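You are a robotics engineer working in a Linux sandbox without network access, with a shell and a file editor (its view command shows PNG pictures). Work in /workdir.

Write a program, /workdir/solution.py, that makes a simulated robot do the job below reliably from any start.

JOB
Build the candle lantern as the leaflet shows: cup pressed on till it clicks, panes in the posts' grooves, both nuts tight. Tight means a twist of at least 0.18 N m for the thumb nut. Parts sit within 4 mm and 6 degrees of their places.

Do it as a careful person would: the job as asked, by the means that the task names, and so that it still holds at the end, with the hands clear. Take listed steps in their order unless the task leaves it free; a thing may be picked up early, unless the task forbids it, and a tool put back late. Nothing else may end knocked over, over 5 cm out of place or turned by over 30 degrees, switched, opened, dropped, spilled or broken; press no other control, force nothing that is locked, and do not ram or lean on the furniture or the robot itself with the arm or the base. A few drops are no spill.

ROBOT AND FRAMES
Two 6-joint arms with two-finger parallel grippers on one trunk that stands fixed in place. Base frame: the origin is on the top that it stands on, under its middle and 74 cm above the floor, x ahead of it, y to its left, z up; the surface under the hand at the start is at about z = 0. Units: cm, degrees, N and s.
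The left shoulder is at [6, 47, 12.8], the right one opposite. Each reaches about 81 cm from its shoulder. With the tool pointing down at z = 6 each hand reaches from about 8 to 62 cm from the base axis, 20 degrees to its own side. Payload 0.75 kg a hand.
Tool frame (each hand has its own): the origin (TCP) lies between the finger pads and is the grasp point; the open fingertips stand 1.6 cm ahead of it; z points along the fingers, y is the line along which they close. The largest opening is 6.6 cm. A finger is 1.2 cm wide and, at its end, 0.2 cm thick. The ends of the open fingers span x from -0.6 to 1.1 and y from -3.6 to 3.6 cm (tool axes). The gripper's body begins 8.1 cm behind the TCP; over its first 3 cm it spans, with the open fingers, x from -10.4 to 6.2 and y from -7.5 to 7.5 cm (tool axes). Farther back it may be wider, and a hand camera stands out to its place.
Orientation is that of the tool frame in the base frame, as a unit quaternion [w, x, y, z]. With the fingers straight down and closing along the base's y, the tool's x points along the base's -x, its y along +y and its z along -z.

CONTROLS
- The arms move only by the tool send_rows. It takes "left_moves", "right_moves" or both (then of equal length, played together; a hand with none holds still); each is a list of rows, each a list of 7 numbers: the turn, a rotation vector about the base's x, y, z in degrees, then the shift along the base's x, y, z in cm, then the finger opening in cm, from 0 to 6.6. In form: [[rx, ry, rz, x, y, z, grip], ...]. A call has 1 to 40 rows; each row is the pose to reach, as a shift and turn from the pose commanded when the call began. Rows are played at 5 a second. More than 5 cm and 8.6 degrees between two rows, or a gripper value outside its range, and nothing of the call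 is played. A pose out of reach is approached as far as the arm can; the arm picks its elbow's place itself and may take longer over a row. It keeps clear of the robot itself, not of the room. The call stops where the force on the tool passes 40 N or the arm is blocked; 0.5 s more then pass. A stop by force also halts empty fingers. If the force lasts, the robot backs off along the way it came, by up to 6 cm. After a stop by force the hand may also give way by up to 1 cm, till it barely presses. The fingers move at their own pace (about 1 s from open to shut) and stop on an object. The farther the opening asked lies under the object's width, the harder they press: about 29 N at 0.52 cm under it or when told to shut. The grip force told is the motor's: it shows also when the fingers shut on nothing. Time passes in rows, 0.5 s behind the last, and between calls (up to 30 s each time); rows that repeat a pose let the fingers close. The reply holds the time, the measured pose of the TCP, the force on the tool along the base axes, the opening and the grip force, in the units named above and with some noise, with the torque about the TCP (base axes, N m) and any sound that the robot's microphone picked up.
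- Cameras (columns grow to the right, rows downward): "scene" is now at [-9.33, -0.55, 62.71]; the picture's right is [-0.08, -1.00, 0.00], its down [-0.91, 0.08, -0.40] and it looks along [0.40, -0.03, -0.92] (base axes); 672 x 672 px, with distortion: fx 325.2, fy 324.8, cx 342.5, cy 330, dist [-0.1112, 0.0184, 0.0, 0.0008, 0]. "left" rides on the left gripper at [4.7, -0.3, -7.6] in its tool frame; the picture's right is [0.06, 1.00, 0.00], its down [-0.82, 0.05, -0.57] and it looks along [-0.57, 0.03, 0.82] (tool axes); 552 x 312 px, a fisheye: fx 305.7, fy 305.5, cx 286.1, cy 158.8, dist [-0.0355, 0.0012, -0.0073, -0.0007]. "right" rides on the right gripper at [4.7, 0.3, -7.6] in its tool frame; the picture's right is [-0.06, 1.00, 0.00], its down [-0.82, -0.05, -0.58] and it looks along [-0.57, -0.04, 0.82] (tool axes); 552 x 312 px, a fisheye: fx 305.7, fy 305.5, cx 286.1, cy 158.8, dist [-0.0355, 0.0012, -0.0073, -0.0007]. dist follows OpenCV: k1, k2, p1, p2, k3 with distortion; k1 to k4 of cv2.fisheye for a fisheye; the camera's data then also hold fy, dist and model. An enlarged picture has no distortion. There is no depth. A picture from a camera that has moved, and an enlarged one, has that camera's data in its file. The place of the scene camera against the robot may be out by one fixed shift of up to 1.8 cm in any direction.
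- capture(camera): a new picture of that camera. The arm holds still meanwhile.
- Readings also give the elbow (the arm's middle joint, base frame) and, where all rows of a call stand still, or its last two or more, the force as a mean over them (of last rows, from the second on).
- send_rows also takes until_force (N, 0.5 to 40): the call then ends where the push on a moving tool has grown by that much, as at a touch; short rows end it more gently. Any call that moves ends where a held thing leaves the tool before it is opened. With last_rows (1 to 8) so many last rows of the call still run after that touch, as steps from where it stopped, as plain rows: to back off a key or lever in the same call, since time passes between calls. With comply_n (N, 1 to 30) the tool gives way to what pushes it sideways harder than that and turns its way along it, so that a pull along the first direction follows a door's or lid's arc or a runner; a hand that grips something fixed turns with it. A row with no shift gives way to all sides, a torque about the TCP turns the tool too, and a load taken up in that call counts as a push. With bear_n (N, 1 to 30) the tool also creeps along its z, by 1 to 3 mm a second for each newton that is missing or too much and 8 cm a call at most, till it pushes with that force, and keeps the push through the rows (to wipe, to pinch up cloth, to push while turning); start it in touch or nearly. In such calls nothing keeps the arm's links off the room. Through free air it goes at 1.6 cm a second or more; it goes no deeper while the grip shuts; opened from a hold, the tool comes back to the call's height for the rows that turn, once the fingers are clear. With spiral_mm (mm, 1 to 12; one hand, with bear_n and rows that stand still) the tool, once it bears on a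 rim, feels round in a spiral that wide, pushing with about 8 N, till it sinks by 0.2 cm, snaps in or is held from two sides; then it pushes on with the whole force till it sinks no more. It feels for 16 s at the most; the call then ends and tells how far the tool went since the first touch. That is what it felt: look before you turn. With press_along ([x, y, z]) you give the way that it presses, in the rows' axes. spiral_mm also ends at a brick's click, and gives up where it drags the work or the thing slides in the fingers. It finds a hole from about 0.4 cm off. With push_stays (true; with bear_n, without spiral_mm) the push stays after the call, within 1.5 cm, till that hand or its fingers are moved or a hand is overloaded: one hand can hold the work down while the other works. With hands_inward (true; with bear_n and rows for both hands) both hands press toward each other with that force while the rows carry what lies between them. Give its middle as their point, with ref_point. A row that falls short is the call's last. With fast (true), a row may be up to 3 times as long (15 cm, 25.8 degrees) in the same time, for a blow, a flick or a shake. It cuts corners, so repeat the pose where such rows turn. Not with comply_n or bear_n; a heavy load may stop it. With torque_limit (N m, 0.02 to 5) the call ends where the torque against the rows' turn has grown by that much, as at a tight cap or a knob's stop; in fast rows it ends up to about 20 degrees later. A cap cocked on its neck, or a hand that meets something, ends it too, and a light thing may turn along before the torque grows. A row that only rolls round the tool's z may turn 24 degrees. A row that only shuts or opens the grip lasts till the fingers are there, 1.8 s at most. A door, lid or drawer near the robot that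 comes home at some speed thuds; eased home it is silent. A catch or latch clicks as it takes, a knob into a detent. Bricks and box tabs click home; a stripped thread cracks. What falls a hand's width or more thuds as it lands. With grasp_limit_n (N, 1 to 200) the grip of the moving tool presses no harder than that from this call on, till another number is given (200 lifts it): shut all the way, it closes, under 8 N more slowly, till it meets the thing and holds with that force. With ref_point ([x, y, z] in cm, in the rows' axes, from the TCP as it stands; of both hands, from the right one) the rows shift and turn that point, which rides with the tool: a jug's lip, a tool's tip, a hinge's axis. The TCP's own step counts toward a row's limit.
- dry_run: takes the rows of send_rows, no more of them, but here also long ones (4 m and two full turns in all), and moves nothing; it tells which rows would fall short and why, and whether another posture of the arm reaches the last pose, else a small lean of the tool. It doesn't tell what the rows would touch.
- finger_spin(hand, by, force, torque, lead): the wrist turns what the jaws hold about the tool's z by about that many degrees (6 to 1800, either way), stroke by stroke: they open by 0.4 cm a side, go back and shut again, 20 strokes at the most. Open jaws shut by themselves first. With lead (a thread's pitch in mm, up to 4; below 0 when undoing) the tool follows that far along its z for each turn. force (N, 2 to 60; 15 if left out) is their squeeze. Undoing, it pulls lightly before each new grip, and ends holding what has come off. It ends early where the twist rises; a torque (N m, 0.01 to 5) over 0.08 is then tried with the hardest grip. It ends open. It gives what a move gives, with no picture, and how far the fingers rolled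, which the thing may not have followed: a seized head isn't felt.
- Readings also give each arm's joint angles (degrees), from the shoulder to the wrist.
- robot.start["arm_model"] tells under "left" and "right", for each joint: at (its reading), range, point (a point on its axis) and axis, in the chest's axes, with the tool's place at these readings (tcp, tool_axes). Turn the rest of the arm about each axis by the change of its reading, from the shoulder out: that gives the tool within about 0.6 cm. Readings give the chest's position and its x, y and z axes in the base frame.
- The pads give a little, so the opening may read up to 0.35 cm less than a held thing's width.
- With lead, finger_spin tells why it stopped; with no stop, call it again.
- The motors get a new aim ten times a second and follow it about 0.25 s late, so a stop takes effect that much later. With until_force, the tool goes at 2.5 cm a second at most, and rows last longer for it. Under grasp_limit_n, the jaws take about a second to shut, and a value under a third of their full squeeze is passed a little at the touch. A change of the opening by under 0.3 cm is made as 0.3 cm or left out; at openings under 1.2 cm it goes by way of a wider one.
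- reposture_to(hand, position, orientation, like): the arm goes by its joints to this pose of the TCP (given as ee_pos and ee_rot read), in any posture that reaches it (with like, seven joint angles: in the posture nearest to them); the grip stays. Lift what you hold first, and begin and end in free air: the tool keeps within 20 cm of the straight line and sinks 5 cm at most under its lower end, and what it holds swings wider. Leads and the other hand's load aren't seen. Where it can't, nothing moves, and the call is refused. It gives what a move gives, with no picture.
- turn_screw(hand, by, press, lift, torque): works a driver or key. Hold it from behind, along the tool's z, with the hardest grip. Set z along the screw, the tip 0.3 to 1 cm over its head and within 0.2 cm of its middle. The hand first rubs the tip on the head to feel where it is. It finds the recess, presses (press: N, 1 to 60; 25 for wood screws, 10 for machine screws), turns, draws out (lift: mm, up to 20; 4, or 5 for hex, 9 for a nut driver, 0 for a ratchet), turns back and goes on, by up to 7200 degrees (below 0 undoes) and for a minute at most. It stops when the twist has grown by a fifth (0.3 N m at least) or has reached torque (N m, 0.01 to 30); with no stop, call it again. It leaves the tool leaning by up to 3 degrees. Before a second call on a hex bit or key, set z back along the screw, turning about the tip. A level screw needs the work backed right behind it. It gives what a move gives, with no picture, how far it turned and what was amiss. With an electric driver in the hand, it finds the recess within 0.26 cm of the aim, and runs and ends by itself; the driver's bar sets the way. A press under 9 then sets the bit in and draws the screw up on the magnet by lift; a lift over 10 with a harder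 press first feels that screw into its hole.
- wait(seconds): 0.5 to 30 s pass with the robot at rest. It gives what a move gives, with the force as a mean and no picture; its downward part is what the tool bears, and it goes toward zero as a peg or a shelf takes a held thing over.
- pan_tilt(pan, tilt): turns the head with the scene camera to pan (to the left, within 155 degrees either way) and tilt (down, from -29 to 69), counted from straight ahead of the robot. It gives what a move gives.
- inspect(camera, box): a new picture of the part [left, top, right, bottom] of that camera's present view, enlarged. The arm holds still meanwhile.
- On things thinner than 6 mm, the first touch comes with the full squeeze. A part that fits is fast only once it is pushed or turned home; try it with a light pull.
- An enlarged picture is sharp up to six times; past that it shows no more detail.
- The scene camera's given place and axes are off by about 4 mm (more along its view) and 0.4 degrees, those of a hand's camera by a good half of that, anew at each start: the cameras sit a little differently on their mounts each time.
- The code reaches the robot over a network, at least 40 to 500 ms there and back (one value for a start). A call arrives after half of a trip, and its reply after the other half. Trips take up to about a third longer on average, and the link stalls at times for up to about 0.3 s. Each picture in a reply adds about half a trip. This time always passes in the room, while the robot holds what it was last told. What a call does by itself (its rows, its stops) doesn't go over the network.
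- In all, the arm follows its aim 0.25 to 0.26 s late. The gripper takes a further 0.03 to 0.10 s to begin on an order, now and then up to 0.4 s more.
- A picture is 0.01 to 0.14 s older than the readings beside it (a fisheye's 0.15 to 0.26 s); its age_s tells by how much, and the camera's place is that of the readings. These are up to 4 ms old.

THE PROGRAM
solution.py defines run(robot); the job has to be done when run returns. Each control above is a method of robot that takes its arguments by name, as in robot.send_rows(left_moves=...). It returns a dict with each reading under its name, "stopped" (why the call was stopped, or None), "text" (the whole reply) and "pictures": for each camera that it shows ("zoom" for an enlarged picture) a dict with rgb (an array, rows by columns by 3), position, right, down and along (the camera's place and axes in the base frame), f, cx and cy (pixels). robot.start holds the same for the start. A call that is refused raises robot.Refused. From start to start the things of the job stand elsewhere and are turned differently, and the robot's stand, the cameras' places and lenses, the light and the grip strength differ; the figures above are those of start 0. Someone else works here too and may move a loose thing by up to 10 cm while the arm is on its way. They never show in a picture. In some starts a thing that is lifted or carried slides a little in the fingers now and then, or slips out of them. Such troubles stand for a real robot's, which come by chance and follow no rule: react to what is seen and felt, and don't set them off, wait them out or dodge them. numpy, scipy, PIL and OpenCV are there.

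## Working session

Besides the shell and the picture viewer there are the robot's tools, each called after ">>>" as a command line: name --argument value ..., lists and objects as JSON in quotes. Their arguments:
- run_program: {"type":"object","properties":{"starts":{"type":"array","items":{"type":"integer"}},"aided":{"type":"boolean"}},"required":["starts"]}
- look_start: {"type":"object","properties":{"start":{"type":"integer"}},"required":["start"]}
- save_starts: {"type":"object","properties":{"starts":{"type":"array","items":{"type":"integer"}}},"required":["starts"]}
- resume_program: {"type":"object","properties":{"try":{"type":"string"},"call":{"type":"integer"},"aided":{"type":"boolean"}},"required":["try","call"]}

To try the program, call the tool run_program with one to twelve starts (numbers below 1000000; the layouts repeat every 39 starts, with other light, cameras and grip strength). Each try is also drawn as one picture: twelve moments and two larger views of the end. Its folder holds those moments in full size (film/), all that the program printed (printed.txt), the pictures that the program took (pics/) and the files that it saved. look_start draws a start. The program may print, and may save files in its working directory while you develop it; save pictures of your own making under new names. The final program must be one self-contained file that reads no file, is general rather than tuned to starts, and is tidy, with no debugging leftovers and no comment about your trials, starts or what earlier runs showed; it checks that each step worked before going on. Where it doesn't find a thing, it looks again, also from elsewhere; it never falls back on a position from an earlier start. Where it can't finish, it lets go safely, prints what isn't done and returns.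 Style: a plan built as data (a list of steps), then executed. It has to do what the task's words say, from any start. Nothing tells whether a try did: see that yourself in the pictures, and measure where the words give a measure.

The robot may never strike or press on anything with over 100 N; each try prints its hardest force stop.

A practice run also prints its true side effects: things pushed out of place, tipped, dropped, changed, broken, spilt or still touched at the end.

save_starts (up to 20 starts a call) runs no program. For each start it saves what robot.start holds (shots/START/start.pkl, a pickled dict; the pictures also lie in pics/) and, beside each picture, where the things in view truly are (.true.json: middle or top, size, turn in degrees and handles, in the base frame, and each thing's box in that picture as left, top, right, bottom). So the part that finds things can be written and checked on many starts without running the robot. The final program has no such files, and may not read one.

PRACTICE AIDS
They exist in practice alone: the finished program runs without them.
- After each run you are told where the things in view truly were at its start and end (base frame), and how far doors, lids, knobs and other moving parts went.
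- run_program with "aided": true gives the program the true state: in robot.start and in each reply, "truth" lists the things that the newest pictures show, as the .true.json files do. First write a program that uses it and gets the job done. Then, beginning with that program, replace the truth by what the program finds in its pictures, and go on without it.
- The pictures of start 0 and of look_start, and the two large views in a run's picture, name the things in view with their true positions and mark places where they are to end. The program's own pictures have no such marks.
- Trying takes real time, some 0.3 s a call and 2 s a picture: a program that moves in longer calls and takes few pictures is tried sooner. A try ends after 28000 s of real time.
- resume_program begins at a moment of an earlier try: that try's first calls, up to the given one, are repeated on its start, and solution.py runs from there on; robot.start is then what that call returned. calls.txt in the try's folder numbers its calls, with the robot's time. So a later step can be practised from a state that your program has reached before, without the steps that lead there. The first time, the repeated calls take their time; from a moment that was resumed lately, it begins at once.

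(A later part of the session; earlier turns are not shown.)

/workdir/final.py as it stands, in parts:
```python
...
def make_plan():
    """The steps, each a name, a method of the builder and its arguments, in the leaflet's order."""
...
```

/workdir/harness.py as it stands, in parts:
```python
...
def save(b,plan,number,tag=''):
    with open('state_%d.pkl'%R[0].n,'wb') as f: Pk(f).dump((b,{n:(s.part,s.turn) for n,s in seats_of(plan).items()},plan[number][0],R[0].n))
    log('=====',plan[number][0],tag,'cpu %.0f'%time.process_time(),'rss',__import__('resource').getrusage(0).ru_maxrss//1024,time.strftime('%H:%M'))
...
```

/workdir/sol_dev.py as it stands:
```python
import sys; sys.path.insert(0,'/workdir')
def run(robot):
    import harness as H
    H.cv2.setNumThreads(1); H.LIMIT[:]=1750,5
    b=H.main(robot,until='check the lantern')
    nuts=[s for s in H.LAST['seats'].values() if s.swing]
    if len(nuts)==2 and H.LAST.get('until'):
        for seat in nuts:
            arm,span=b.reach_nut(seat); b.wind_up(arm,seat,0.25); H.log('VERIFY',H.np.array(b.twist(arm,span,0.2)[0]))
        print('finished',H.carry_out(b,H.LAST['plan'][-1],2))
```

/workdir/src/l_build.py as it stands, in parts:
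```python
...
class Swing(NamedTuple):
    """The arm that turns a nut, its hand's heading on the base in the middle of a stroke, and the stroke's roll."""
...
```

```bash
cd /workdir && for s in 176 178 180; do echo $s; ls runs/083_start$s/pics | grep png | sort -n | awk -F_ '$1>560' | tr '\n' ' '; echo; done
```

```text
176
580_right.png 581_zoom.png 586_zoom.png 588_left.png 591_left.png 600_left.png 601_zoom.png 603_left.png 604_zoom.png 606_left.png 607_zoom.png 614_left.png 615_zoom.png 632_left.png 633_zoom.png 636_right.png 639_right.png 646_right.png 647_zoom.png 649_right.png 650_zoom.png 654_right.png 655_zoom.png 665_right.png 666_zoom.png 668_right.png 672_right.png 679_right.png 680_zoom.png 682_right.png 683_zoom.png 686_right.png 688_zoom.png 697_right.png 698_zoom.png 702_right.png 703_zoom.png 712_right.png 713_zoom.png 717_zoom.png 719_right.png 727_right.png 736_scene.png 737_zoom.png 738_zoom.png 739_zoom.png 740_zoom.png 741_zoom.png 742_zoom.png 743_zoom.png 744_zoom.png 745_zoom.png 746_zoom.png 748_zoom.png 750_right.png 752_right.png 763_scene.png 764_zoom.png 765_zoom.png 766_zoom.png 767_zoom.png 768_zoom.png 769_zoom.png 770_zoom.png 771_zoom.png 772_zoom.png 773_zoom.png 775_zoom.png 777_right.png 781_right.png 788_right.png 789_zoom.png 802_right.png 805_right.png 809_right.png 817_right.png 818_zoom.png 830_right.png 833_right.png 835_right.png 847_right.png 848_zoom.png 850_right.png 851_zoom.png 854_right.png 855_zoom.png 869_right.png 870_zoom.png 872_right.png 876_right.png 883_right.png 884_zoom.png 886_right.png 887_zoom.png 890_right.png 891_zoom.png 905_right.png 906_zoom.png 909_right.png 910_zoom.png 924_right.png 925_zoom.png 934_right.png 935_zoom.png 941_right.png 942_zoom.png 949_right.png 950_zoom.png 957_right.png 958_zoom.png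 963_right.png 964_zoom.png 975_right.png 976_zoom.png 984_right.png 985_zoom.png 990_right.png 991_zoom.png 996_right.png 997_zoom.png 1002_right.png 1003_zoom.png 1009_zoom.png 1012_right.png 1013_zoom.png 1053_right.png 1054_zoom.png 1067_right.png 1068_zoom.png 1108_right.png 1109_zoom.png 1137_right.png 1138_zoom.png 1155_right.png 1156_zoom.png 1173_zoom.png 
178
561_right.png 562_zoom.png 586_right.png 587_zoom.png 589_right.png 591_right.png 600_right.png 601_zoom.png 603_right.png 604_zoom.png 607_right.png 608_zoom.png 615_right.png 616_zoom.png 624_right.png 625_zoom.png 633_right.png 634_zoom.png 638_right.png 639_zoom.png 666_right.png 667_zoom.png 671_scene.png 674_zoom.png 676_right.png 679_zoom.png 681_left.png 683_left.png 690_left.png 691_zoom.png 693_left.png 694_zoom.png 696_left.png 697_zoom.png 709_scene.png 711_left.png 712_zoom.png 714_left.png 715_zoom.png 717_left.png 718_zoom.png 725_left.png 726_zoom.png 739_left.png 740_zoom.png 743_right.png 746_right.png 754_right.png 755_zoom.png 757_right.png 758_zoom.png 761_right.png 762_zoom.png 771_right.png 772_zoom.png 774_right.png 777_right.png 785_right.png 786_zoom.png 788_right.png 789_zoom.png 791_right.png 792_zoom.png 796_right.png 797_zoom.png 806_right.png 807_zoom.png 811_zoom.png 813_right.png 816_right.png 826_scene.png 827_zoom.png 828_zoom.png 829_zoom.png 830_zoom.png 831_zoom.png 832_zoom.png 833_zoom.png 834_zoom.png 835_zoom.png 836_zoom.png 838_zoom.png 840_right.png 842_right.png 849_right.png 850_zoom.png 852_right.png 853_zoom.png 856_right.png 857_zoom.png 870_right.png 871_zoom.png 876_left.png 879_left.png 888_left.png 889_zoom.png 902_left.png 905_right.png 909_right.png 916_right.png 917_zoom.png 919_right.png 920_zoom.png 922_right.png 923_zoom.png 935_right.png 936_zoom.png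 939_right.png 940_zoom.png 952_right.png 953_zoom.png 961_right.png 962_zoom.png 969_right.png 970_zoom.png 976_right.png 977_zoom.png 982_left.png 983_zoom.png 1002_left.png 1003_zoom.png 1009_left.png 1010_zoom.png 1016_left.png 1017_zoom.png 1024_left.png 1025_zoom.png 1033_left.png 1034_zoom.png 1039_left.png 1040_zoom.png 1050_left.png 1051_zoom.png 1059_zoom.png 1062_left.png 1063_zoom.png 1097_right.png 1098_zoom.png 1140_right.png 1141_zoom.png 1145_left.png 1146_zoom.png 1164_right.png 1165_zoom.png 1182_zoom.png 
180
561_zoom.png 563_right.png 564_zoom.png 567_right.png 568_zoom.png 573_right.png 574_zoom.png 579_right.png 580_zoom.png 603_right.png 604_zoom.png 609_zoom.png 611_left.png 616_left.png 623_left.png 624_zoom.png 626_left.png 627_zoom.png 629_left.png 630_zoom.png 635_left.png 636_zoom.png 648_left.png 649_zoom.png 653_right.png 656_right.png 663_right.png 664_zoom.png 666_right.png 667_zoom.png 669_right.png 670_zoom.png 681_right.png 682_zoom.png 685_right.png 687_right.png 699_scene.png 700_zoom.png 701_zoom.png 703_zoom.png 705_right.png 707_right.png 714_right.png 715_zoom.png 717_right.png 718_zoom.png 721_right.png 722_zoom.png 726_right.png 727_zoom.png 736_right.png 737_zoom.png 741_zoom.png 743_right.png 747_right.png 756_right.png 757_zoom.png 759_right.png 760_zoom.png 763_right.png 764_zoom.png 779_right.png 780_zoom.png 782_right.png 785_right.png 794_right.png 795_zoom.png 797_right.png 798_zoom.png 800_right.png 801_zoom.png 814_right.png 815_zoom.png 819_right.png 820_zoom.png 831_right.png 832_zoom.png 839_right.png 840_zoom.png 849_right.png 850_zoom.png 855_right.png 856_zoom.png 862_right.png 863_zoom.png 874_right.png 875_zoom.png 884_right.png 885_zoom.png 891_right.png 892_zoom.png 897_right.png 898_zoom.png 909_right.png 910_zoom.png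 915_zoom.png 918_right.png 919_zoom.png 960_right.png 961_zoom.png 994_right.png 995_zoom.png 1000_right.png 1001_zoom.png 1041_right.png 1042_zoom.png 1054_right.png 1055_zoom.png 1072_right.png 1073_zoom.png 1092_zoom.png 
```

```bash
cd /workdir && head -16 src/a_geom.py && python3 - <<'EOF'
from PIL import Image, ImageDraw
rows=[(176,['719_right','727_right','750_right','752_right','777_right','781_right','789_zoom','802_right']),(178,['813_right','816_right','838_zoom','840_right']),(180,['685_right','687_right','703_zoom','705_right'])]
W=Image.new('RGB',(1600,1100)); k=0
for s,names in rows:
    for n in names:
        im=Image.open(f'runs/083_start{s}/pics/{n}.png').convert('RGB'); im.thumbnail((400,275)); ImageDraw.Draw(im).text((3,3),f'{s} {n}',fill=(0,255,0)); W.paste(im,((k%4)*400,(k//4)*275)); k+=1
W.save('o.jpg',quality=88)
EOF
```

```text
from functools import cache, cached_property
from itertools import islice, pairwise, product

import cv2
import numpy as np
from scipy.optimize import least_squares
from scipy.spatial import ConvexHull
from scipy.spatial.transform import Rotation

X, Y, Z = np.eye(3)


# ---------------------------------------------------------------- geometry (cm, degrees)

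def rot(vector):
    """Rotation matrix of a rotation vector in degrees."""
```

View /workdir/o.jpg

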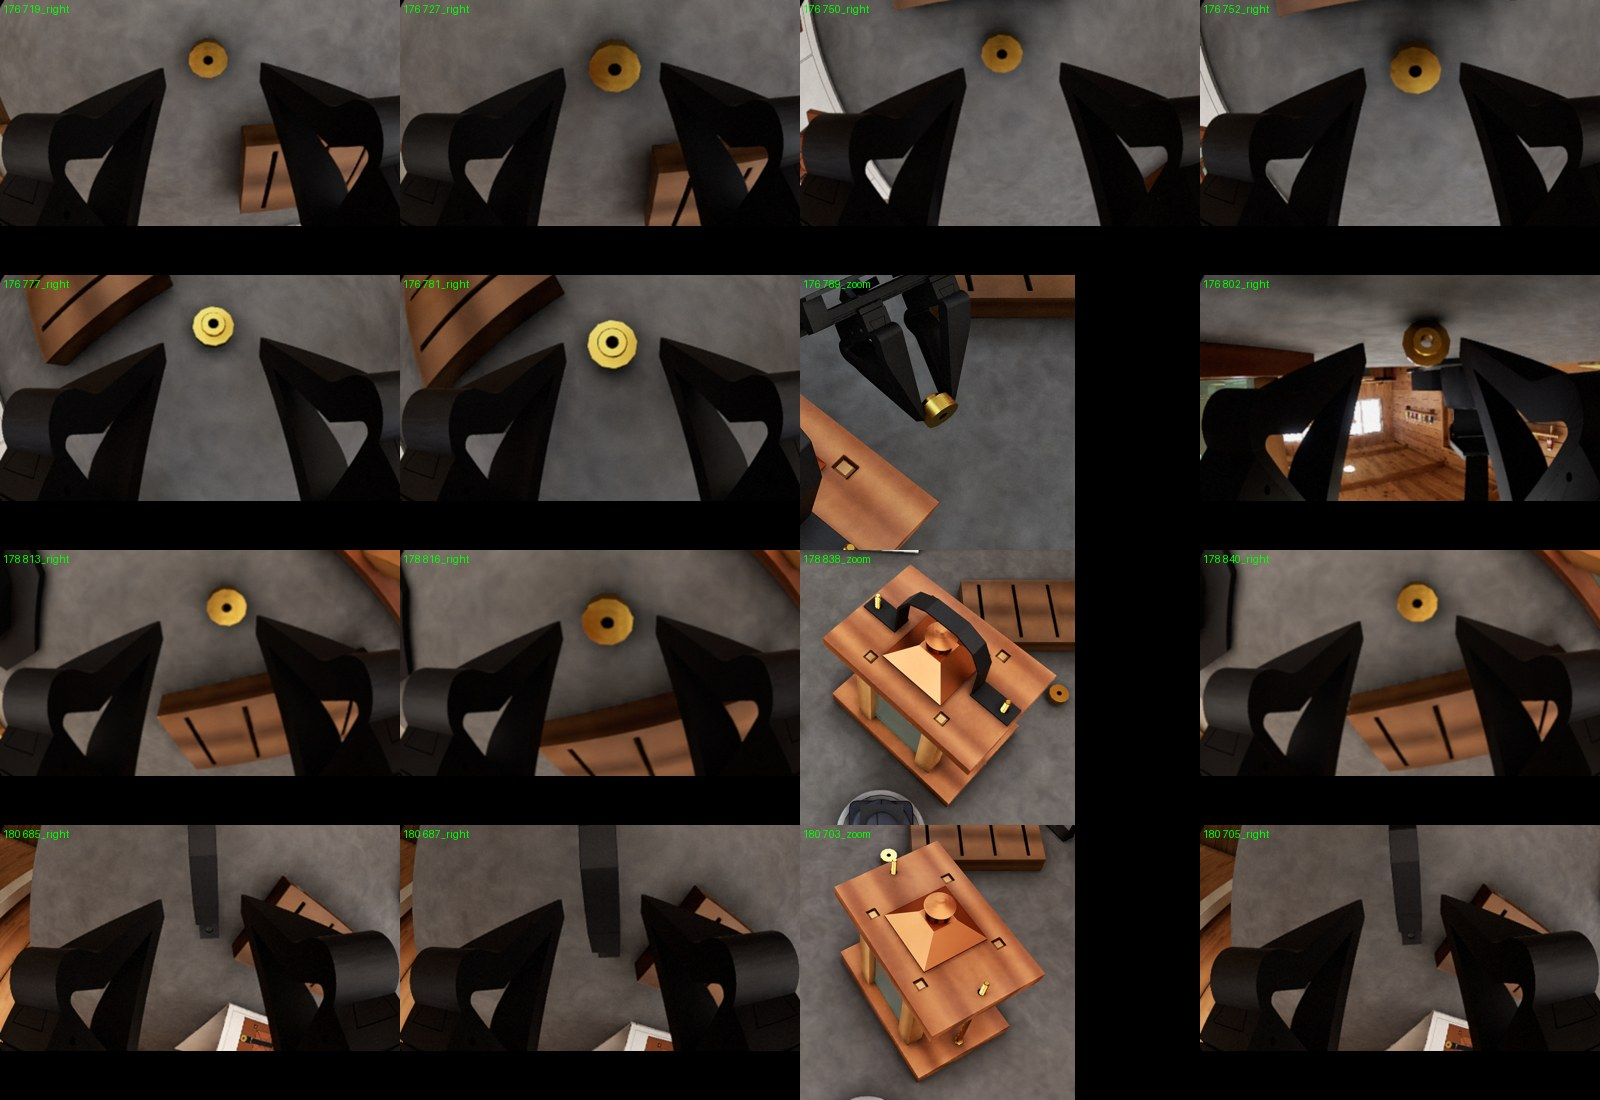

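```bash
cd /workdir && sed -i 's/^from itertools import islice, pairwise, product$/from itertools import islice, pairwise, product\nfrom typing import NamedTuple/' src/a_geom.py && python3 build.py && python3 -c "
import final; print(final.Swing(None,1.0,80), len(final.make_plan()))
import harness" && cp sol_dev.py solution.py
```

```text
3113 lines; long: []
Swing(arm=None, heading=1.0, span=80) 28
```

>>> run_program --starts '[184,172,189,190,191,192,193,194,195,196,197,198]' --aided true

```text
start 184: the program ran to its end; ended at 1994 s after 1093 calls; force stops 0; side effects: none; picture: runs/084_start184/film.png
truly, at the start (base frame, cm): lantern base middle [42.6, 6.7, 9.5], turned -111.0 degrees; beeswax candle middle [29.9, 5.5, 3.5], turned -91.0 degrees; corner post middle [47.5, 45.4, 8.5], turned -90.0 degrees; glass pane middle [45.5, -9.4, 7.0], turned 0.0 degrees; corner post middle [47.5, 39.8, 8.5], turned 0.0 degrees; glass pane middle [45.5, -14.4, 7.0], turned 0.0 degrees; corner post middle [47.5, 34.2, 8.5], turned -90.0 degrees; glass pane middle [45.5, -19.6, 7.0], turned 0.0 degrees; corner post middle [47.5, 28.6, 8.5], turned 180.0 degrees; glass pane middle [45.5, -24.4, 7.0], turned 0.0 degrees; top frame middle [27.4, 41.3, 0.8], turned 0.0 degrees; copper hood middle [15.9, -31.0, 2.8], turned 110.0 degrees; strap handle middle [32.3, -21.9, 3.8], turned 79.0 degrees; candle cup middle [15.8, 4.8, 1.7], turned -93.0 degrees; thumb nut middle [15.9, -15.2, 0.8], turned -8.0 degrees; thumb nut middle [38.7, -38.4, 0.8], turned 27.0 degrees
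truly, at the end (base frame, cm): lantern base middle [16.6, -6.1, 9.5], turned -134.0 degrees; beeswax candle middle [16.6, -6.2, 7.1], turned -106.0 degrees; corner post middle [23.5, -6.0, 8.7], turned 136.0 degrees; glass pane middle [13.2, -9.5, 8.7], turned 136.0 degrees; corner post middle [16.7, -12.9, 8.7], turned 46.0 degrees; glass pane middle [20.1, -9.4, 8.7], turned 46.0 degrees; corner post middle [9.8, -6.2, 8.7], turned -44.0 degrees; glass pane middle [13.1, -2.8, 8.7], turned 46.0 degrees; corner post middle [16.5, 0.7, 8.7], turned -134.0 degrees; glass pane middle [19.9, -2.7, 8.7], turned 136.0 degrees; top frame middle [16.6, -6.1, 16.0], turned -134.0 degrees; copper hood middle [16.5, -6.0, 18.8], turned 136.0 degrees; strap handle middle [16.7, -6.0, 20.6], turned 45.0 degrees; candle cup middle [16.6, -6.1, 3.9], turned -107.0 degrees; thumb nut middle [10.7, -12.2, 17.9], turned -74.0 degrees; thumb nut middle [22.6, 0.0, 17.9], turned 136.0 degrees
slide pane 1 in: a corner of the pane has caught
put the strap on: a move was cut short
finished True

start 172: the program ran to its end; ended at 2173 s after 1104 calls; force stops 0; side effects: none; picture: runs/084_start172/film.png
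truly, at the start (base frame, cm): lantern base middle [45.1, 4.7, 9.5], turned -2.0 degrees; beeswax candle middle [17.8, -18.8, 3.5], turned -112.0 degrees; corner post middle [47.5, 35.4, 8.5], turned -90.0 degrees; glass pane middle [45.5, -19.4, 7.0], turned 0.0 degrees; corner post middle [47.5, 29.8, 8.5], turned 0.0 degrees; glass pane middle [45.5, -24.4, 7.0], turned 0.0 degrees; corner post middle [47.5, 24.2, 8.5], turned -90.0 degrees; glass pane middle [45.5, -29.6, 7.0], turned 0.0 degrees; corner post middle [47.5, 18.6, 8.5], turned 180.0 degrees; glass pane middle [45.5, -34.4, 7.0], turned 0.0 degrees; top frame middle [19.4, 28.3, 0.8], turned -76.0 degrees; copper hood middle [26.1, -7.5, 2.8], turned -4.0 degrees; strap handle middle [28.3, -47.3, 3.8], turned -81.0 degrees; candle cup middle [15.5, 6.5, 1.7], turned 75.0 degrees; thumb nut middle [62.5, -29.2, 0.8], turned -74.0 degrees; thumb nut middle [47.8, -11.2, 0.8], turned 163.0 degrees
truly, at the end (base frame, cm): lantern base middle [18.7, -5.6, 9.5], turned 28.0 degrees; beeswax candle middle [18.7, -5.6, 7.1], turned -115.0 degrees; corner post middle [25.2, -7.6, 8.7], turned 118.0 degrees; glass pane middle [14.5, -7.7, 8.7], turned 118.0 degrees; corner post middle [16.7, -12.1, 8.7], turned 27.0 degrees; glass pane middle [20.9, -9.8, 8.7], turned 28.0 degrees; corner post middle [12.2, -3.6, 8.7], turned -62.0 degrees; glass pane middle [16.4, -1.4, 8.7], turned 28.0 degrees; corner post middle [20.7, 0.9, 8.7], turned -152.0 degrees; glass pane middle [22.9, -3.3, 8.7], turned 118.0 degrees; top frame middle [18.7, -5.7, 16.0], turned -152.0 degrees; copper hood middle [18.7, -5.7, 18.8], turned 28.0 degrees; strap handle middle [18.7, -5.7, 20.6], turned 27.0 degrees; candle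 cup middle [18.7, -5.6, 3.9], turned 134.0 degrees; thumb nut middle [11.2, -9.6, 17.9], turned -11.0 degrees; thumb nut middle [26.2, -1.7, 17.9], turned -173.0 degrees
put the strap on: a corner of the strap has caught
finished True

start 189: the program ran to its end; ended at 2069 s after 1150 calls; force stops 0; side effects: none; picture: runs/084_start189/film.png
truly, at the start (base frame, cm): lantern base middle [39.9, 2.8, 9.5], turned 163.0 degrees; beeswax candle middle [7.8, -21.0, 3.5], turned -12.0 degrees; corner post middle [42.5, 40.4, 8.5], turned -90.0 degrees; glass pane middle [40.5, -14.4, 7.0], turned 0.0 degrees; corner post middle [42.5, 34.8, 8.5], turned 0.0 degrees; glass pane middle [40.5, -19.4, 7.0], turned 0.0 degrees; corner post middle [42.5, 29.2, 8.5], turned -90.0 degrees; glass pane middle [40.5, -24.6, 7.0], turned 0.0 degrees; corner post middle [42.5, 23.6, 8.5], turned 180.0 degrees; glass pane middle [40.5, -29.4, 7.0], turned 0.0 degrees; top frame middle [16.8, 30.8, 0.8], turned -159.0 degrees; copper hood middle [13.4, -12.4, 2.8], turned 100.0 degrees; strap handle middle [12.6, -32.1, 3.8], turned 2.0 degrees; candle cup middle [21.7, 14.0, 1.7], turned 171.0 degrees; thumb nut middle [14.6, -4.8, 0.8], turned -96.0 degrees; thumb nut middle [21.3, -2.0, 0.8], turned -100.0 degrees
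truly, at the end (base frame, cm): lantern base middle [19.1, -6.9, 9.5], turned -148.0 degrees; beeswax candle middle [19.2, -7.0, 7.1], turned 50.0 degrees; corner post middle [25.8, -8.3, 8.7], turned 122.0 degrees; glass pane middle [15.0, -9.4, 8.7], turned 122.0 degrees; corner post middle [17.6, -13.5, 8.7], turned 33.0 degrees; glass pane middle [21.8, -10.8, 8.7], turned 32.0 degrees; corner post middle [12.5, -5.4, 8.7], turned -58.0 degrees; glass pane middle [16.5, -2.8, 8.7], turned 32.0 degrees; corner post middle [20.6, -0.2, 8.7], turned -148.0 degrees; glass pane middle [23.1, -4.2, 8.7], turned 123.0 degrees; top frame middle [19.2, -6.8, 16.0], turned 32.0 degrees; copper hood middle [19.2, -6.8, 18.8], turned 122.0 degrees; strap handle middle [19.1, -7.0, 20.6], turned 33.0 degrees; candle cup middle [19.1, -6.9, 3.9], turned -146.0 degrees; thumb nut middle [12.0, -11.4, 17.9], turned 10.0 degrees; thumb nut middle [26.3, -2.3, 17.9], turned -56.0 degrees
press the cup on: the cup is not where it was
finished True

start 190: the program ran to its end; ended at 1874 s after 1099 calls; force stops 0; side effects: none; picture: runs/084_start190/film.png
truly, at the start (base frame, cm): lantern base middle [46.2, 10.2, 9.5], turned -51.0 degrees; beeswax candle middle [23.5, 8.7, 3.5], turned -170.0 degrees; corner post middle [47.5, 45.4, 8.5], turned -90.0 degrees; glass pane middle [45.5, -9.4, 7.0], turned 0.0 degrees; corner post middle [47.5, 39.8, 8.5], turned 0.0 degrees; glass pane middle [45.5, -14.4, 7.0], turned 0.0 degrees; corner post middle [47.5, 34.2, 8.5], turned -90.0 degrees; glass pane middle [45.5, -19.6, 7.0], turned 0.0 degrees; corner post middle [47.5, 28.6, 8.5], turned 180.0 degrees; glass pane middle [45.5, -24.4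, 7.0], turned 0.0 degrees; top frame middle [28.5, 32.6, 0.8], turned -173.0 degrees; copper hood middle [27.6, -3.6, 2.8], turned -152.0 degrees; strap handle middle [24.5, -35.6, 3.8], turned -89.0 degrees; candle cup middle [28.4, 18.3, 1.7], turned -140.0 degrees; thumb nut middle [36.7, -13.7, 0.8], turned -131.0 degrees; thumb nut middle [19.0, -31.0, 0.8], turned -37.0 degrees
truly, at the end (base frame, cm): lantern base middle [16.6, -4.7, 9.5], turned 44.0 degrees; beeswax candle middle [16.7, -4.7, 7.1], turned -6.0 degrees; corner post middle [23.5, -4.8, 8.7], turned 134.0 degrees; glass pane middle [13.3, -8.0, 8.7], turned 134.0 degrees; corner post middle [16.5, -11.5, 8.7], turned 43.0 degrees; glass pane middle [20.1, -8.2, 8.7], turned 44.0 degrees; corner post middle [9.9, -4.5, 8.7], turned -46.0 degrees; glass pane middle [13.3, -1.1, 8.7], turned 44.0 degrees; corner post middle [16.8, 2.1, 8.7], turned -136.0 degrees; glass pane middle [20.2, -1.3, 8.7], turned 134.0 degrees; top frame middle [16.7, -4.8, 16.0], turned 44.0 degrees; copper hood middle [16.6, -4.8, 18.8], turned -136.0 degrees; strap handle middle [16.7, -4.6, 20.6], turned -137.0 degrees; candle cup middle [16.6, -4.7, 3.9], turned -6.0 degrees; thumb nut middle [10.5, -10.6, 17.9], turned 140.0 degrees; thumb nut middle [22.8, 1.2, 17.9], turned -100.0 degrees
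run nut 1 down: the nut 1 does not turn freely
finished True

start 191: the program ran to its end; ended at 1108 s after 928 calls; force stops 0; side effects: none; picture: runs/084_start191/film.png
truly, at the start (base frame, cm): lantern base middle [44.0, 1.9, 9.5], turned -84.0 degrees; beeswax candle middle [30.3, 1.3, 3.5], turned 127.0 degrees; corner post middle [42.5, 40.4, 8.5], turned -90.0 degrees; glass pane middle [40.5, -14.4, 7.0], turned 0.0 degrees; corner post middle [42.5, 34.8, 8.5], turned 0.0 degrees; glass pane middle [40.5, -19.4, 7.0], turned 0.0 degrees; corner post middle [42.5, 29.2, 8.5], turned -90.0 degrees; glass pane middle [40.5, -24.6, 7.0], turned 0.0 degrees; corner post middle [42.5, 23.6, 8.5], turned 180.0 degrees; glass pane middle [40.5, -29.4, 7.0], turned 0.0 degrees; top frame middle [13.6, 25.1, 0.8], turned -26.0 degrees; copper hood middle [26.4, -6.9, 2.8], turned 172.0 degrees; strap handle middle [25.9, -33.5, 3.8], turned -95.0 degrees; candle cup middle [30.9, 11.2, 1.7], turned -69.0 degrees; thumb nut middle [41.6, -39.2, 0.8], turned -79.0 degrees; thumb nut middle [5.9, -28.2, 0.8], turned 150.0 degrees
truly, at the end (base frame, cm): lantern base middle [33.9, 11.2, 9.5], turned -43.0 degrees; beeswax candle middle [33.9, 11.2, 7.1], turned -172.0 degrees; corner post middle [34.1, 4.4, 8.7], turned 46.0 degrees; glass pane middle [40.5, -14.4, 7.0], turned 0.0 degrees; corner post middle [27.1, 11.0, 8.7], turned -44.0 degrees; glass pane middle [40.5, -19.4, 7.0], turned 0.0 degrees; corner post middle [33.7, 18.0, 8.7], turned -134.0 degrees; glass pane middle [40.5, -24.6, 7.0], turned 0.0 degrees; corner post middle [40.7, 11.4, 8.7], turned 137.0 degrees; glass pane middle [40.5, -29.4, 7.0],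 turned 0.0 degrees; top frame middle [13.6, 25.1, 0.8], turned -26.0 degrees; copper hood middle [19.5, -25.4, 2.8], turned 158.0 degrees; strap handle middle [25.9, -33.5, 3.8], turned -95.0 degrees; candle cup middle [33.9, 11.2, 3.9], turned -55.0 degrees; thumb nut middle [41.6, -39.2, 0.8], turned -79.0 degrees; thumb nut middle [5.9, -28.2, 0.8], turned 150.0 degrees
slide pane 1 in: the hood is not where it was
slide pane 1 in: a move was cut short
slide pane 1 in: a move was cut short
slide pane 1 in: a move was cut short
slide pane 1 in: a move was cut short
slide pane 1 in: the right arm has no free way
slide pane 1 in: a move was cut short
slide pane 1 in: a move was cut short
slide pane 1 in: the right arm has no free way
slide pane 1 in: a move was cut short
not done: slide pane 1 in

start 192: the program ran to its end; ended at 1790 s after 1041 calls; force stops 0; side effects: none; picture: runs/084_start192/film.png
truly, at the start (base frame, cm): lantern base middle [33.7, 6.4, 9.5], turned 146.0 degrees; beeswax candle middle [24.6, -27.3, 3.5], turned -6.0 degrees; corner post middle [42.5, 40.4, 8.5], turned -90.0 degrees; glass pane middle [40.5, -14.4, 7.0], turned 0.0 degrees; corner post middle [42.5, 34.8, 8.5], turned 0.0 degrees; glass pane middle [40.5, -19.4, 7.0], turned 0.0 degrees; corner post middle [42.5, 29.2, 8.5], turned -90.0 degrees; glass pane middle [40.5, -24.6, 7.0], turned 0.0 degrees; corner post middle [42.5, 23.6, 8.5], turned 180.0 degrees; glass pane middle [40.5, -29.4, 7.0], turned 0.0 degrees; top frame middle [27.3, 34.2, 0.8], turned 87.0 degrees; copper hood middle [11.9, -19.6, 2.8], turned 112.0 degrees; strap handle middle [46.1, -37.7, 3.8], turned -11.0 degrees; candle cup middle [13.3, 17.7, 1.7],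 turned 21.0 degrees; thumb nut middle [13.4, -11.2, 0.8], turned -28.0 degrees; thumb nut middle [50.5, -20.8, 0.8], turned -95.0 degrees
truly, at the end (base frame, cm): lantern base middle [15.9, -6.7, 9.5], turned 46.0 degrees; beeswax candle middle [15.9, -6.6, 7.1], turned -55.0 degrees; corner post middle [9.1, -6.8, 8.7], turned -44.0 degrees; glass pane middle [12.5, -10.2, 8.7], turned 136.0 degrees; corner post middle [15.8, 0.1, 8.7], turned -135.0 degrees; glass pane middle [19.4, -10.0, 8.7], turned 46.0 degrees; corner post middle [22.7, -6.6, 8.7], turned 137.0 degrees; glass pane middle [12.4, -3.4, 8.7], turned 46.0 degrees; corner post middle [16.0, -13.5, 8.7], turned 46.0 degrees; glass pane middle [19.2, -3.3, 8.7], turned 136.0 degrees; top frame middle [15.9, -6.6, 16.0], turned -134.0 degrees; copper hood middle [15.8, -6.7, 18.8], turned 137.0 degrees; strap handle middle [15.9, -6.8, 20.6], turned 47.0 degrees; candle cup middle [15.9, -6.7, 3.9], turned -68.0 degrees; thumb nut middle [10.0, -12.8, 17.9], turned -1.0 degrees; thumb nut middle [21.8, -0.5, 17.9], turned -71.0 degrees
finished True

start 193: the program ran to its end; ended at 2001 s after 1204 calls; force stops 0; side effects: none; picture: runs/084_start193/film.png
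truly, at the start (base frame, cm): lantern base middle [44.5, 3.4, 9.5], turned 168.0 degrees; beeswax candle middle [30.3, 10.0, 3.5], turned -35.0 degrees; corner post middle [47.5, 45.4, 8.5], turned -90.0 degrees; glass pane middle [45.5, -9.4, 7.0], turned 0.0 degrees; corner post middle [47.5, 39.8, 8.5], turned 0.0 degrees; glass pane middle [45.5, -14.4, 7.0], turned 0.0 degrees; corner post middle [47.5, 34.2, 8.5], turned -90.0 degrees; glass pane middle [45.5, -19.6, 7.0], turned 0.0 degrees; corner post middle [47.5, 28.6, 8.5], turned 180.0 degrees; glass pane middle [45.5, -24.4, 7.0], turned 0.0 degrees; top frame middle [24.9, 33.0, 0.8], turned -24.0 degrees; copper hood middle [13.7, -24.7, 2.8], turned 123.0 degrees; strap handle middle [35.4, -29.5, 3.8], turned -84.0 degrees; candle cup middle [23.4, 11.6, 1.7], turned 122.0 degrees; thumb nut middle [17.1, -10.6, 0.8], turned -119.0 degrees; thumb nut middle [23.6, -29.7, 0.8], turned 145.0 degrees
truly, at the end (base frame, cm): lantern base middle [16.0, -6.1, 9.5], turned -133.0 degrees; beeswax candle middle [16.1, -6.1, 7.1], turned 69.0 degrees; corner post middle [22.8, -5.9, 8.7], turned 137.0 degrees; glass pane middle [12.8, -9.7, 8.7], turned 137.0 degrees; corner post middle [16.2, -12.9, 8.7], turned 47.0 degrees; glass pane middle [19.5, -9.5, 8.7], turned 47.0 degrees; corner post middle [9.3, -6.3, 8.7], turned -45.0 degrees; glass pane middle [12.5, -2.7, 8.7], turned 47.0 degrees; corner post middle [15.8, 0.7, 8.7], turned -134.0 degrees; glass pane middle [19.3, -2.7, 8.7], turned 137.0 degrees; top frame middle [16.0, -6.2, 16.0], turned -134.0 degrees; copper hood middle [16.0, -6.3, 18.8], turned 137.0 degrees; strap handle middle [16.0, -6.3, 20.6], turned -133.0 degrees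; candle cup middle [16.0, -6.1, 3.9], turned 155.0 degrees; thumb nut middle [10.2, -12.3, 17.9], turned 148.0 degrees; thumb nut middle [21.9, 0.1, 17.9], turned -128.0 degrees
finished True

start 194: the program ran to its end; ended at 1989 s after 1100 calls; force stops 0; side effects: none; picture: runs/084_start194/film.png
truly, at the start (base frame, cm): lantern base middle [33.0, 17.0, 9.5], turned -95.0 degrees; beeswax candle middle [14.1, 13.1, 3.5], turned 142.0 degrees; corner post middle [47.5, 45.4, 8.5], turned -90.0 degrees; glass pane middle [45.5, -9.4, 7.0], turned 0.0 degrees; corner post middle [47.5, 39.8, 8.5], turned 0.0 degrees; glass pane middle [45.5, -14.4, 7.0], turned 0.0 degrees; corner post middle [47.5, 34.2, 8.5], turned -90.0 degrees; glass pane middle [45.5, -19.6, 7.0], turned 0.0 degrees; corner post middle [47.5, 28.6, 8.5], turned 180.0 degrees; glass pane middle [45.5, -24.4, 7.0], turned 0.0 degrees; top frame middle [29.6, 41.2, 0.8], turned 99.0 degrees; copper hood middle [49.3, 6.3, 2.8], turned 45.0 degrees; strap handle middle [25.7, -24.5, 3.8], turned 155.0 degrees; candle cup middle [32.1, -10.2, 1.7], turned -4.0 degrees; thumb nut middle [25.5, -2.0, 0.8], turned -2.0 degrees; thumb nut middle [42.7, -31.6, 0.8], turned -177.0 degrees
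truly, at the end (base frame, cm): lantern base middle [16.7, -5.5, 9.5], turned -134.0 degrees; beeswax candle middle [16.7, -5.6, 7.1], turned 128.0 degrees; corner post middle [23.5, -5.4, 8.7], turned 135.0 degrees; glass pane middle [13.4, -9.0, 8.7], turned 136.0 degrees; corner post middle [16.8, -12.3, 8.7], turned 46.0 degrees; glass pane middle [20.1, -8.8, 8.7], turned 45.0 degrees; corner post middle [9.9, -5.6, 8.7], turned -45.0 degrees; glass pane middle [13.4, -2.0, 8.7], turned 46.0 degrees; corner post middle [16.7, 1.3, 8.7], turned -134.0 degrees; glass pane middle [20.2, -2.1, 8.7], turned 136.0 degrees; top frame middle [16.8, -5.5, 16.0], turned -134.0 degrees; copper hood middle [16.7, -5.6, 18.8], turned 46.0 degrees; strap handle middle [16.7, -5.6, 20.6], turned -134.0 degrees; candle cup middle [16.7, -5.5, 3.9], turned -55.0 degrees; thumb nut middle [10.8, -11.6, 17.9], turned 1.0 degrees; thumb nut middle [22.7, 0.6, 17.9], turned -164.0 degrees
press the cup on: the left hand does not reach
put the top frame on: a move was cut short
set nut 1 on its rod: the nut is not where it was
finished True

start 195: the program ran to its end; ended at 1789 s after 1042 calls; force stops 0; side effects: none; picture: runs/084_start195/film.png
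truly, at the start (base frame, cm): lantern base middle [28.5, 0.4, 9.5], turned 5.0 degrees; beeswax candle middle [12.0, 5.4, 3.5], turned -111.0 degrees; corner post middle [37.5, 35.4, 8.5], turned -90.0 degrees; glass pane middle [35.5, -19.4, 7.0], turned 0.0 degrees; corner post middle [37.5, 29.8, 8.5], turned 0.0 degrees; glass pane middle [35.5, -24.4, 7.0], turned 0.0 degrees; corner post middle [37.5, 24.2, 8.5], turned -90.0 degrees; glass pane middle [35.5, -29.6, 7.0], turned 0.0 degrees; corner post middle [37.5, 18.6, 8.5], turned 180.0 degrees; glass pane middle [35.5, -34.4, 7.0], turned 0.0 degrees; top frame middle [9.3, 26.1, 0.8], turned 14.0 degrees; copper hood middle [6.6, -32.0, 2.8], turned 91.0 degrees; strap handle middle [24.4, -37.7, 3.8], turned -87.0 degrees; candle cup middle [26.2, 16.6, 1.7], turned 82.0 degrees; thumb nut middle [11.8, -4.2, 0.8], turned -74.0 degrees; thumb nut middle [22.3, -20.9, 0.8], turned -57.0 degrees
truly, at the end (base frame, cm): lantern base middle [15.8, -5.3, 9.5], turned 45.0 degrees; beeswax candle middle [15.8, -5.3, 7.1], turned -115.0 degrees; corner post middle [15.9, 1.5, 8.7], turned -135.0 degrees; glass pane middle [12.5, -8.7, 8.7], turned 135.0 degrees; corner post middle [15.8, -12.1, 8.7], turned 45.0 degrees; glass pane middle [19.3, -8.7, 8.7], turned 45.0 degrees; corner post middle [22.6, -5.3, 8.7], turned 135.0 degrees; glass pane middle [12.5, -1.8, 8.7], turned 45.0 degrees; corner post middle [9.1, -5.3, 8.7], turned -45.0 degrees; glass pane middle [19.3, -1.9, 8.7], turned 135.0 degrees; top frame middle [15.9, -5.4, 16.0], turned -135.0 degrees; copper hood middle [15.9, -5.4, 18.8], turned 45.0 degrees; strap handle middle [15.9, -5.3, 20.6], turned -136.0 degrees; candle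 cup middle [15.8, -5.3, 3.9], turned 111.0 degrees; thumb nut middle [9.8, -11.3, 17.9], turned -26.0 degrees; thumb nut middle [21.8, 0.7, 17.9], turned 18.0 degrees
put the hood in: the fingers missed the hood
finished True

start 196: the program ran to its end; ended at 1851 s after 1068 calls; force stops 0; side effects: none; picture: runs/084_start196/film.png
truly, at the start (base frame, cm): lantern base middle [33.3, 12.0, 9.5], turned -96.0 degrees; beeswax candle middle [19.1, 32.9, 3.5], turned 107.0 degrees; corner post middle [47.5, 45.4, 8.5], turned -90.0 degrees; glass pane middle [45.5, -9.4, 7.0], turned 0.0 degrees; corner post middle [47.5, 39.8, 8.5], turned 0.0 degrees; glass pane middle [45.5, -14.4, 7.0], turned 0.0 degrees; corner post middle [47.5, 34.2, 8.5], turned -90.0 degrees; glass pane middle [45.5, -19.6, 7.0], turned 0.0 degrees; corner post middle [47.5, 28.6, 8.5], turned 180.0 degrees; glass pane middle [45.5, -24.4, 7.0], turned 0.0 degrees; top frame middle [32.1, 40.2, 0.8], turned 88.0 degrees; copper hood middle [15.7, -1.1, 2.8], turned -1.0 degrees; strap handle middle [28.6, -32.2, 3.8], turned -136.0 degrees; candle cup middle [36.1, -6.9, 1.7], turned 132.0 degrees; thumb nut middle [53.5, -31.9, 0.8], turned 101.0 degrees; thumb nut middle [47.7, -37.5, 0.8], turned -11.0 degrees
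truly, at the end (base frame, cm): lantern base middle [15.9, -4.8, 9.5], turned -140.0 degrees; beeswax candle middle [15.9, -4.8, 7.1], turned 58.0 degrees; corner post middle [16.4, 2.0, 8.7], turned -140.0 degrees; glass pane middle [12.2, -7.8, 8.7], turned 130.0 degrees; corner post middle [15.3, -11.5, 8.7], turned 40.0 degrees; glass pane middle [19.1, -8.4, 8.7], turned 40.0 degrees; corner post middle [9.1, -4.2, 8.7], turned -49.0 degrees; glass pane middle [12.8, -1.0, 8.7], turned 41.0 degrees; corner post middle [22.7, -5.3, 8.7], turned 130.0 degrees; glass pane middle [19.5, -1.5, 8.7], turned 131.0 degrees; top frame middle [15.9, -4.8, 16.0], turned 40.0 degrees; copper hood middle [15.9, -4.8, 18.8], turned -50.0 degrees; strap handle middle [15.9, -4.8, 20.6], turned -140.0 degrees; candle cup middle [15.9, -4.8, 3.9], turned -172.0 degrees; thumb nut middle [9.4, -10.3, 17.9], turned -23.0 degrees; thumb nut middle [22.3, 0.8, 17.9], turned -26.0 degrees
put the strap on: a corner of the strap has caught
finished True

start 197: the program ran to its end; ended at 1935 s after 1056 calls; force stops 0; side effects: none; picture: runs/084_start197/film.png
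truly, at the start (base frame, cm): lantern base middle [29.5, 9.0, 9.5], turned -1.0 degrees; beeswax candle middle [47.4, -20.9, 3.5], turned -68.0 degrees; corner post middle [42.5, 40.4, 8.5], turned -90.0 degrees; glass pane middle [40.5, -14.4, 7.0], turned 0.0 degrees; corner post middle [42.5, 34.8, 8.5], turned 0.0 degrees; glass pane middle [40.5, -19.4, 7.0], turned 0.0 degrees; corner post middle [42.5, 29.2, 8.5], turned -90.0 degrees; glass pane middle [40.5, -24.6, 7.0], turned 0.0 degrees; corner post middle [42.5, 23.6, 8.5], turned 180.0 degrees; glass pane middle [40.5, -29.4, 7.0], turned 0.0 degrees; top frame middle [18.1, 28.8, 0.8], turned 176.0 degrees; copper hood middle [28.1, -14.6, 2.8], turned 20.0 degrees; strap handle middle [37.3, -39.6, 3.8], turned 152.0 degrees; candle cup middle [6.9, -15.4, 1.7], turned 24.0 degrees; thumb nut middle [15.0, -32.3, 0.8], turned -18.0 degrees; thumb nut middle [22.1, -30.3, 0.8], turned -139.0 degrees
truly, at the end (base frame, cm): lantern base middle [15.9, -4.9, 9.5], turned 43.0 degrees; beeswax candle middle [15.9, -4.9, 7.1], turned -146.0 degrees; corner post middle [22.7, -5.2, 8.7], turned 133.0 degrees; glass pane middle [12.4, -8.1, 8.7], turned 133.0 degrees; corner post middle [15.6, -11.7, 8.7], turned 42.0 degrees; glass pane middle [19.2, -8.4, 8.7], turned 42.0 degrees; corner post middle [9.1, -4.6, 8.7], turned -47.0 degrees; glass pane middle [12.7, -1.3, 8.7], turned 43.0 degrees; corner post middle [16.2, 1.9, 8.7], turned -138.0 degrees; glass pane middle [19.4, -1.5, 8.7], turned 132.0 degrees; top frame middle [15.9, -5.0, 16.0], turned 42.0 degrees; copper hood middle [15.9, -5.0, 18.8], turned -47.0 degrees; strap handle middle [15.8, -5.0, 20.6], turned -137.0 degrees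; candle cup middle [15.9, -4.9, 3.9], turned 6.0 degrees; thumb nut middle [9.6, -10.6, 17.9], turned 140.0 degrees; thumb nut middle [22.1, 0.9, 17.9], turned -128.0 degrees
finished True

start 198: the program ran to its end; ended at 1966 s after 1099 calls; force stops 0; side effects: none; picture: runs/084_start198/film.png
truly, at the start (base frame, cm): lantern base middle [37.8, 9.9, 9.5], turned -89.0 degrees; beeswax candle middle [20.2, 4.3, 3.5], turned 67.0 degrees; corner post middle [47.5, 45.4, 8.5], turned -90.0 degrees; glass pane middle [45.5, -9.4, 7.0], turned 0.0 degrees; corner post middle [47.5, 39.8, 8.5], turned 0.0 degrees; glass pane middle [45.5, -14.4, 7.0], turned 0.0 degrees; corner post middle [47.5, 34.2, 8.5], turned -90.0 degrees; glass pane middle [45.5, -19.6, 7.0], turned 0.0 degrees; corner post middle [47.5, 28.6, 8.5], turned 180.0 degrees; glass pane middle [45.5, -24.4, 7.0], turned 0.0 degrees; top frame middle [29.2, 44.3, 0.8], turned -84.0 degrees; copper hood middle [18.1, -25.0, 2.8], turned -103.0 degrees; strap handle middle [31.9, -18.5, 3.8], turned 100.0 degrees; candle cup middle [55.4, 11.0, 1.7], turned -175.0 degrees; thumb nut middle [37.8, 23.3, 0.8], turned -63.0 degrees; thumb nut middle [24.2, -11.8, 0.8], turned -30.0 degrees
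truly, at the end (base frame, cm): lantern base middle [17.6, -4.3, 9.5], turned -138.0 degrees; beeswax candle middle [17.5, -4.3, 7.1], turned 49.0 degrees; corner post middle [10.8, -3.9, 8.7], turned -49.0 degrees; glass pane middle [14.1, -7.6, 8.7], turned 132.0 degrees; corner post middle [18.0, 2.5, 8.7], turned -139.0 degrees; glass pane middle [20.9, -7.9, 8.7], turned 41.0 degrees; corner post middle [17.2, -11.1, 8.7], turned 41.0 degrees; glass pane middle [14.4, -0.7, 8.7], turned 42.0 degrees; corner post middle [24.4, -4.7, 8.7], turned 132.0 degrees; glass pane middle [21.2, -1.0, 8.7], turned 132.0 degrees; top frame middle [17.5, -4.4, 16.0], turned 42.0 degrees; copper hood middle [17.6, -4.4, 18.8], turned -48.0 degrees; strap handle middle [17.5, -4.2, 20.6], turned 42.0 degrees; candle cup middle [17.6, -4.3, 3.9], turned 118.0 degrees; thumb nut middle [11.2, -10.0, 17.9], turned -2.0 degrees; thumb nut middle [23.9, 1.3, 17.9], turned -76.0 degrees
put the top frame on: a move was cut short
finished True
```

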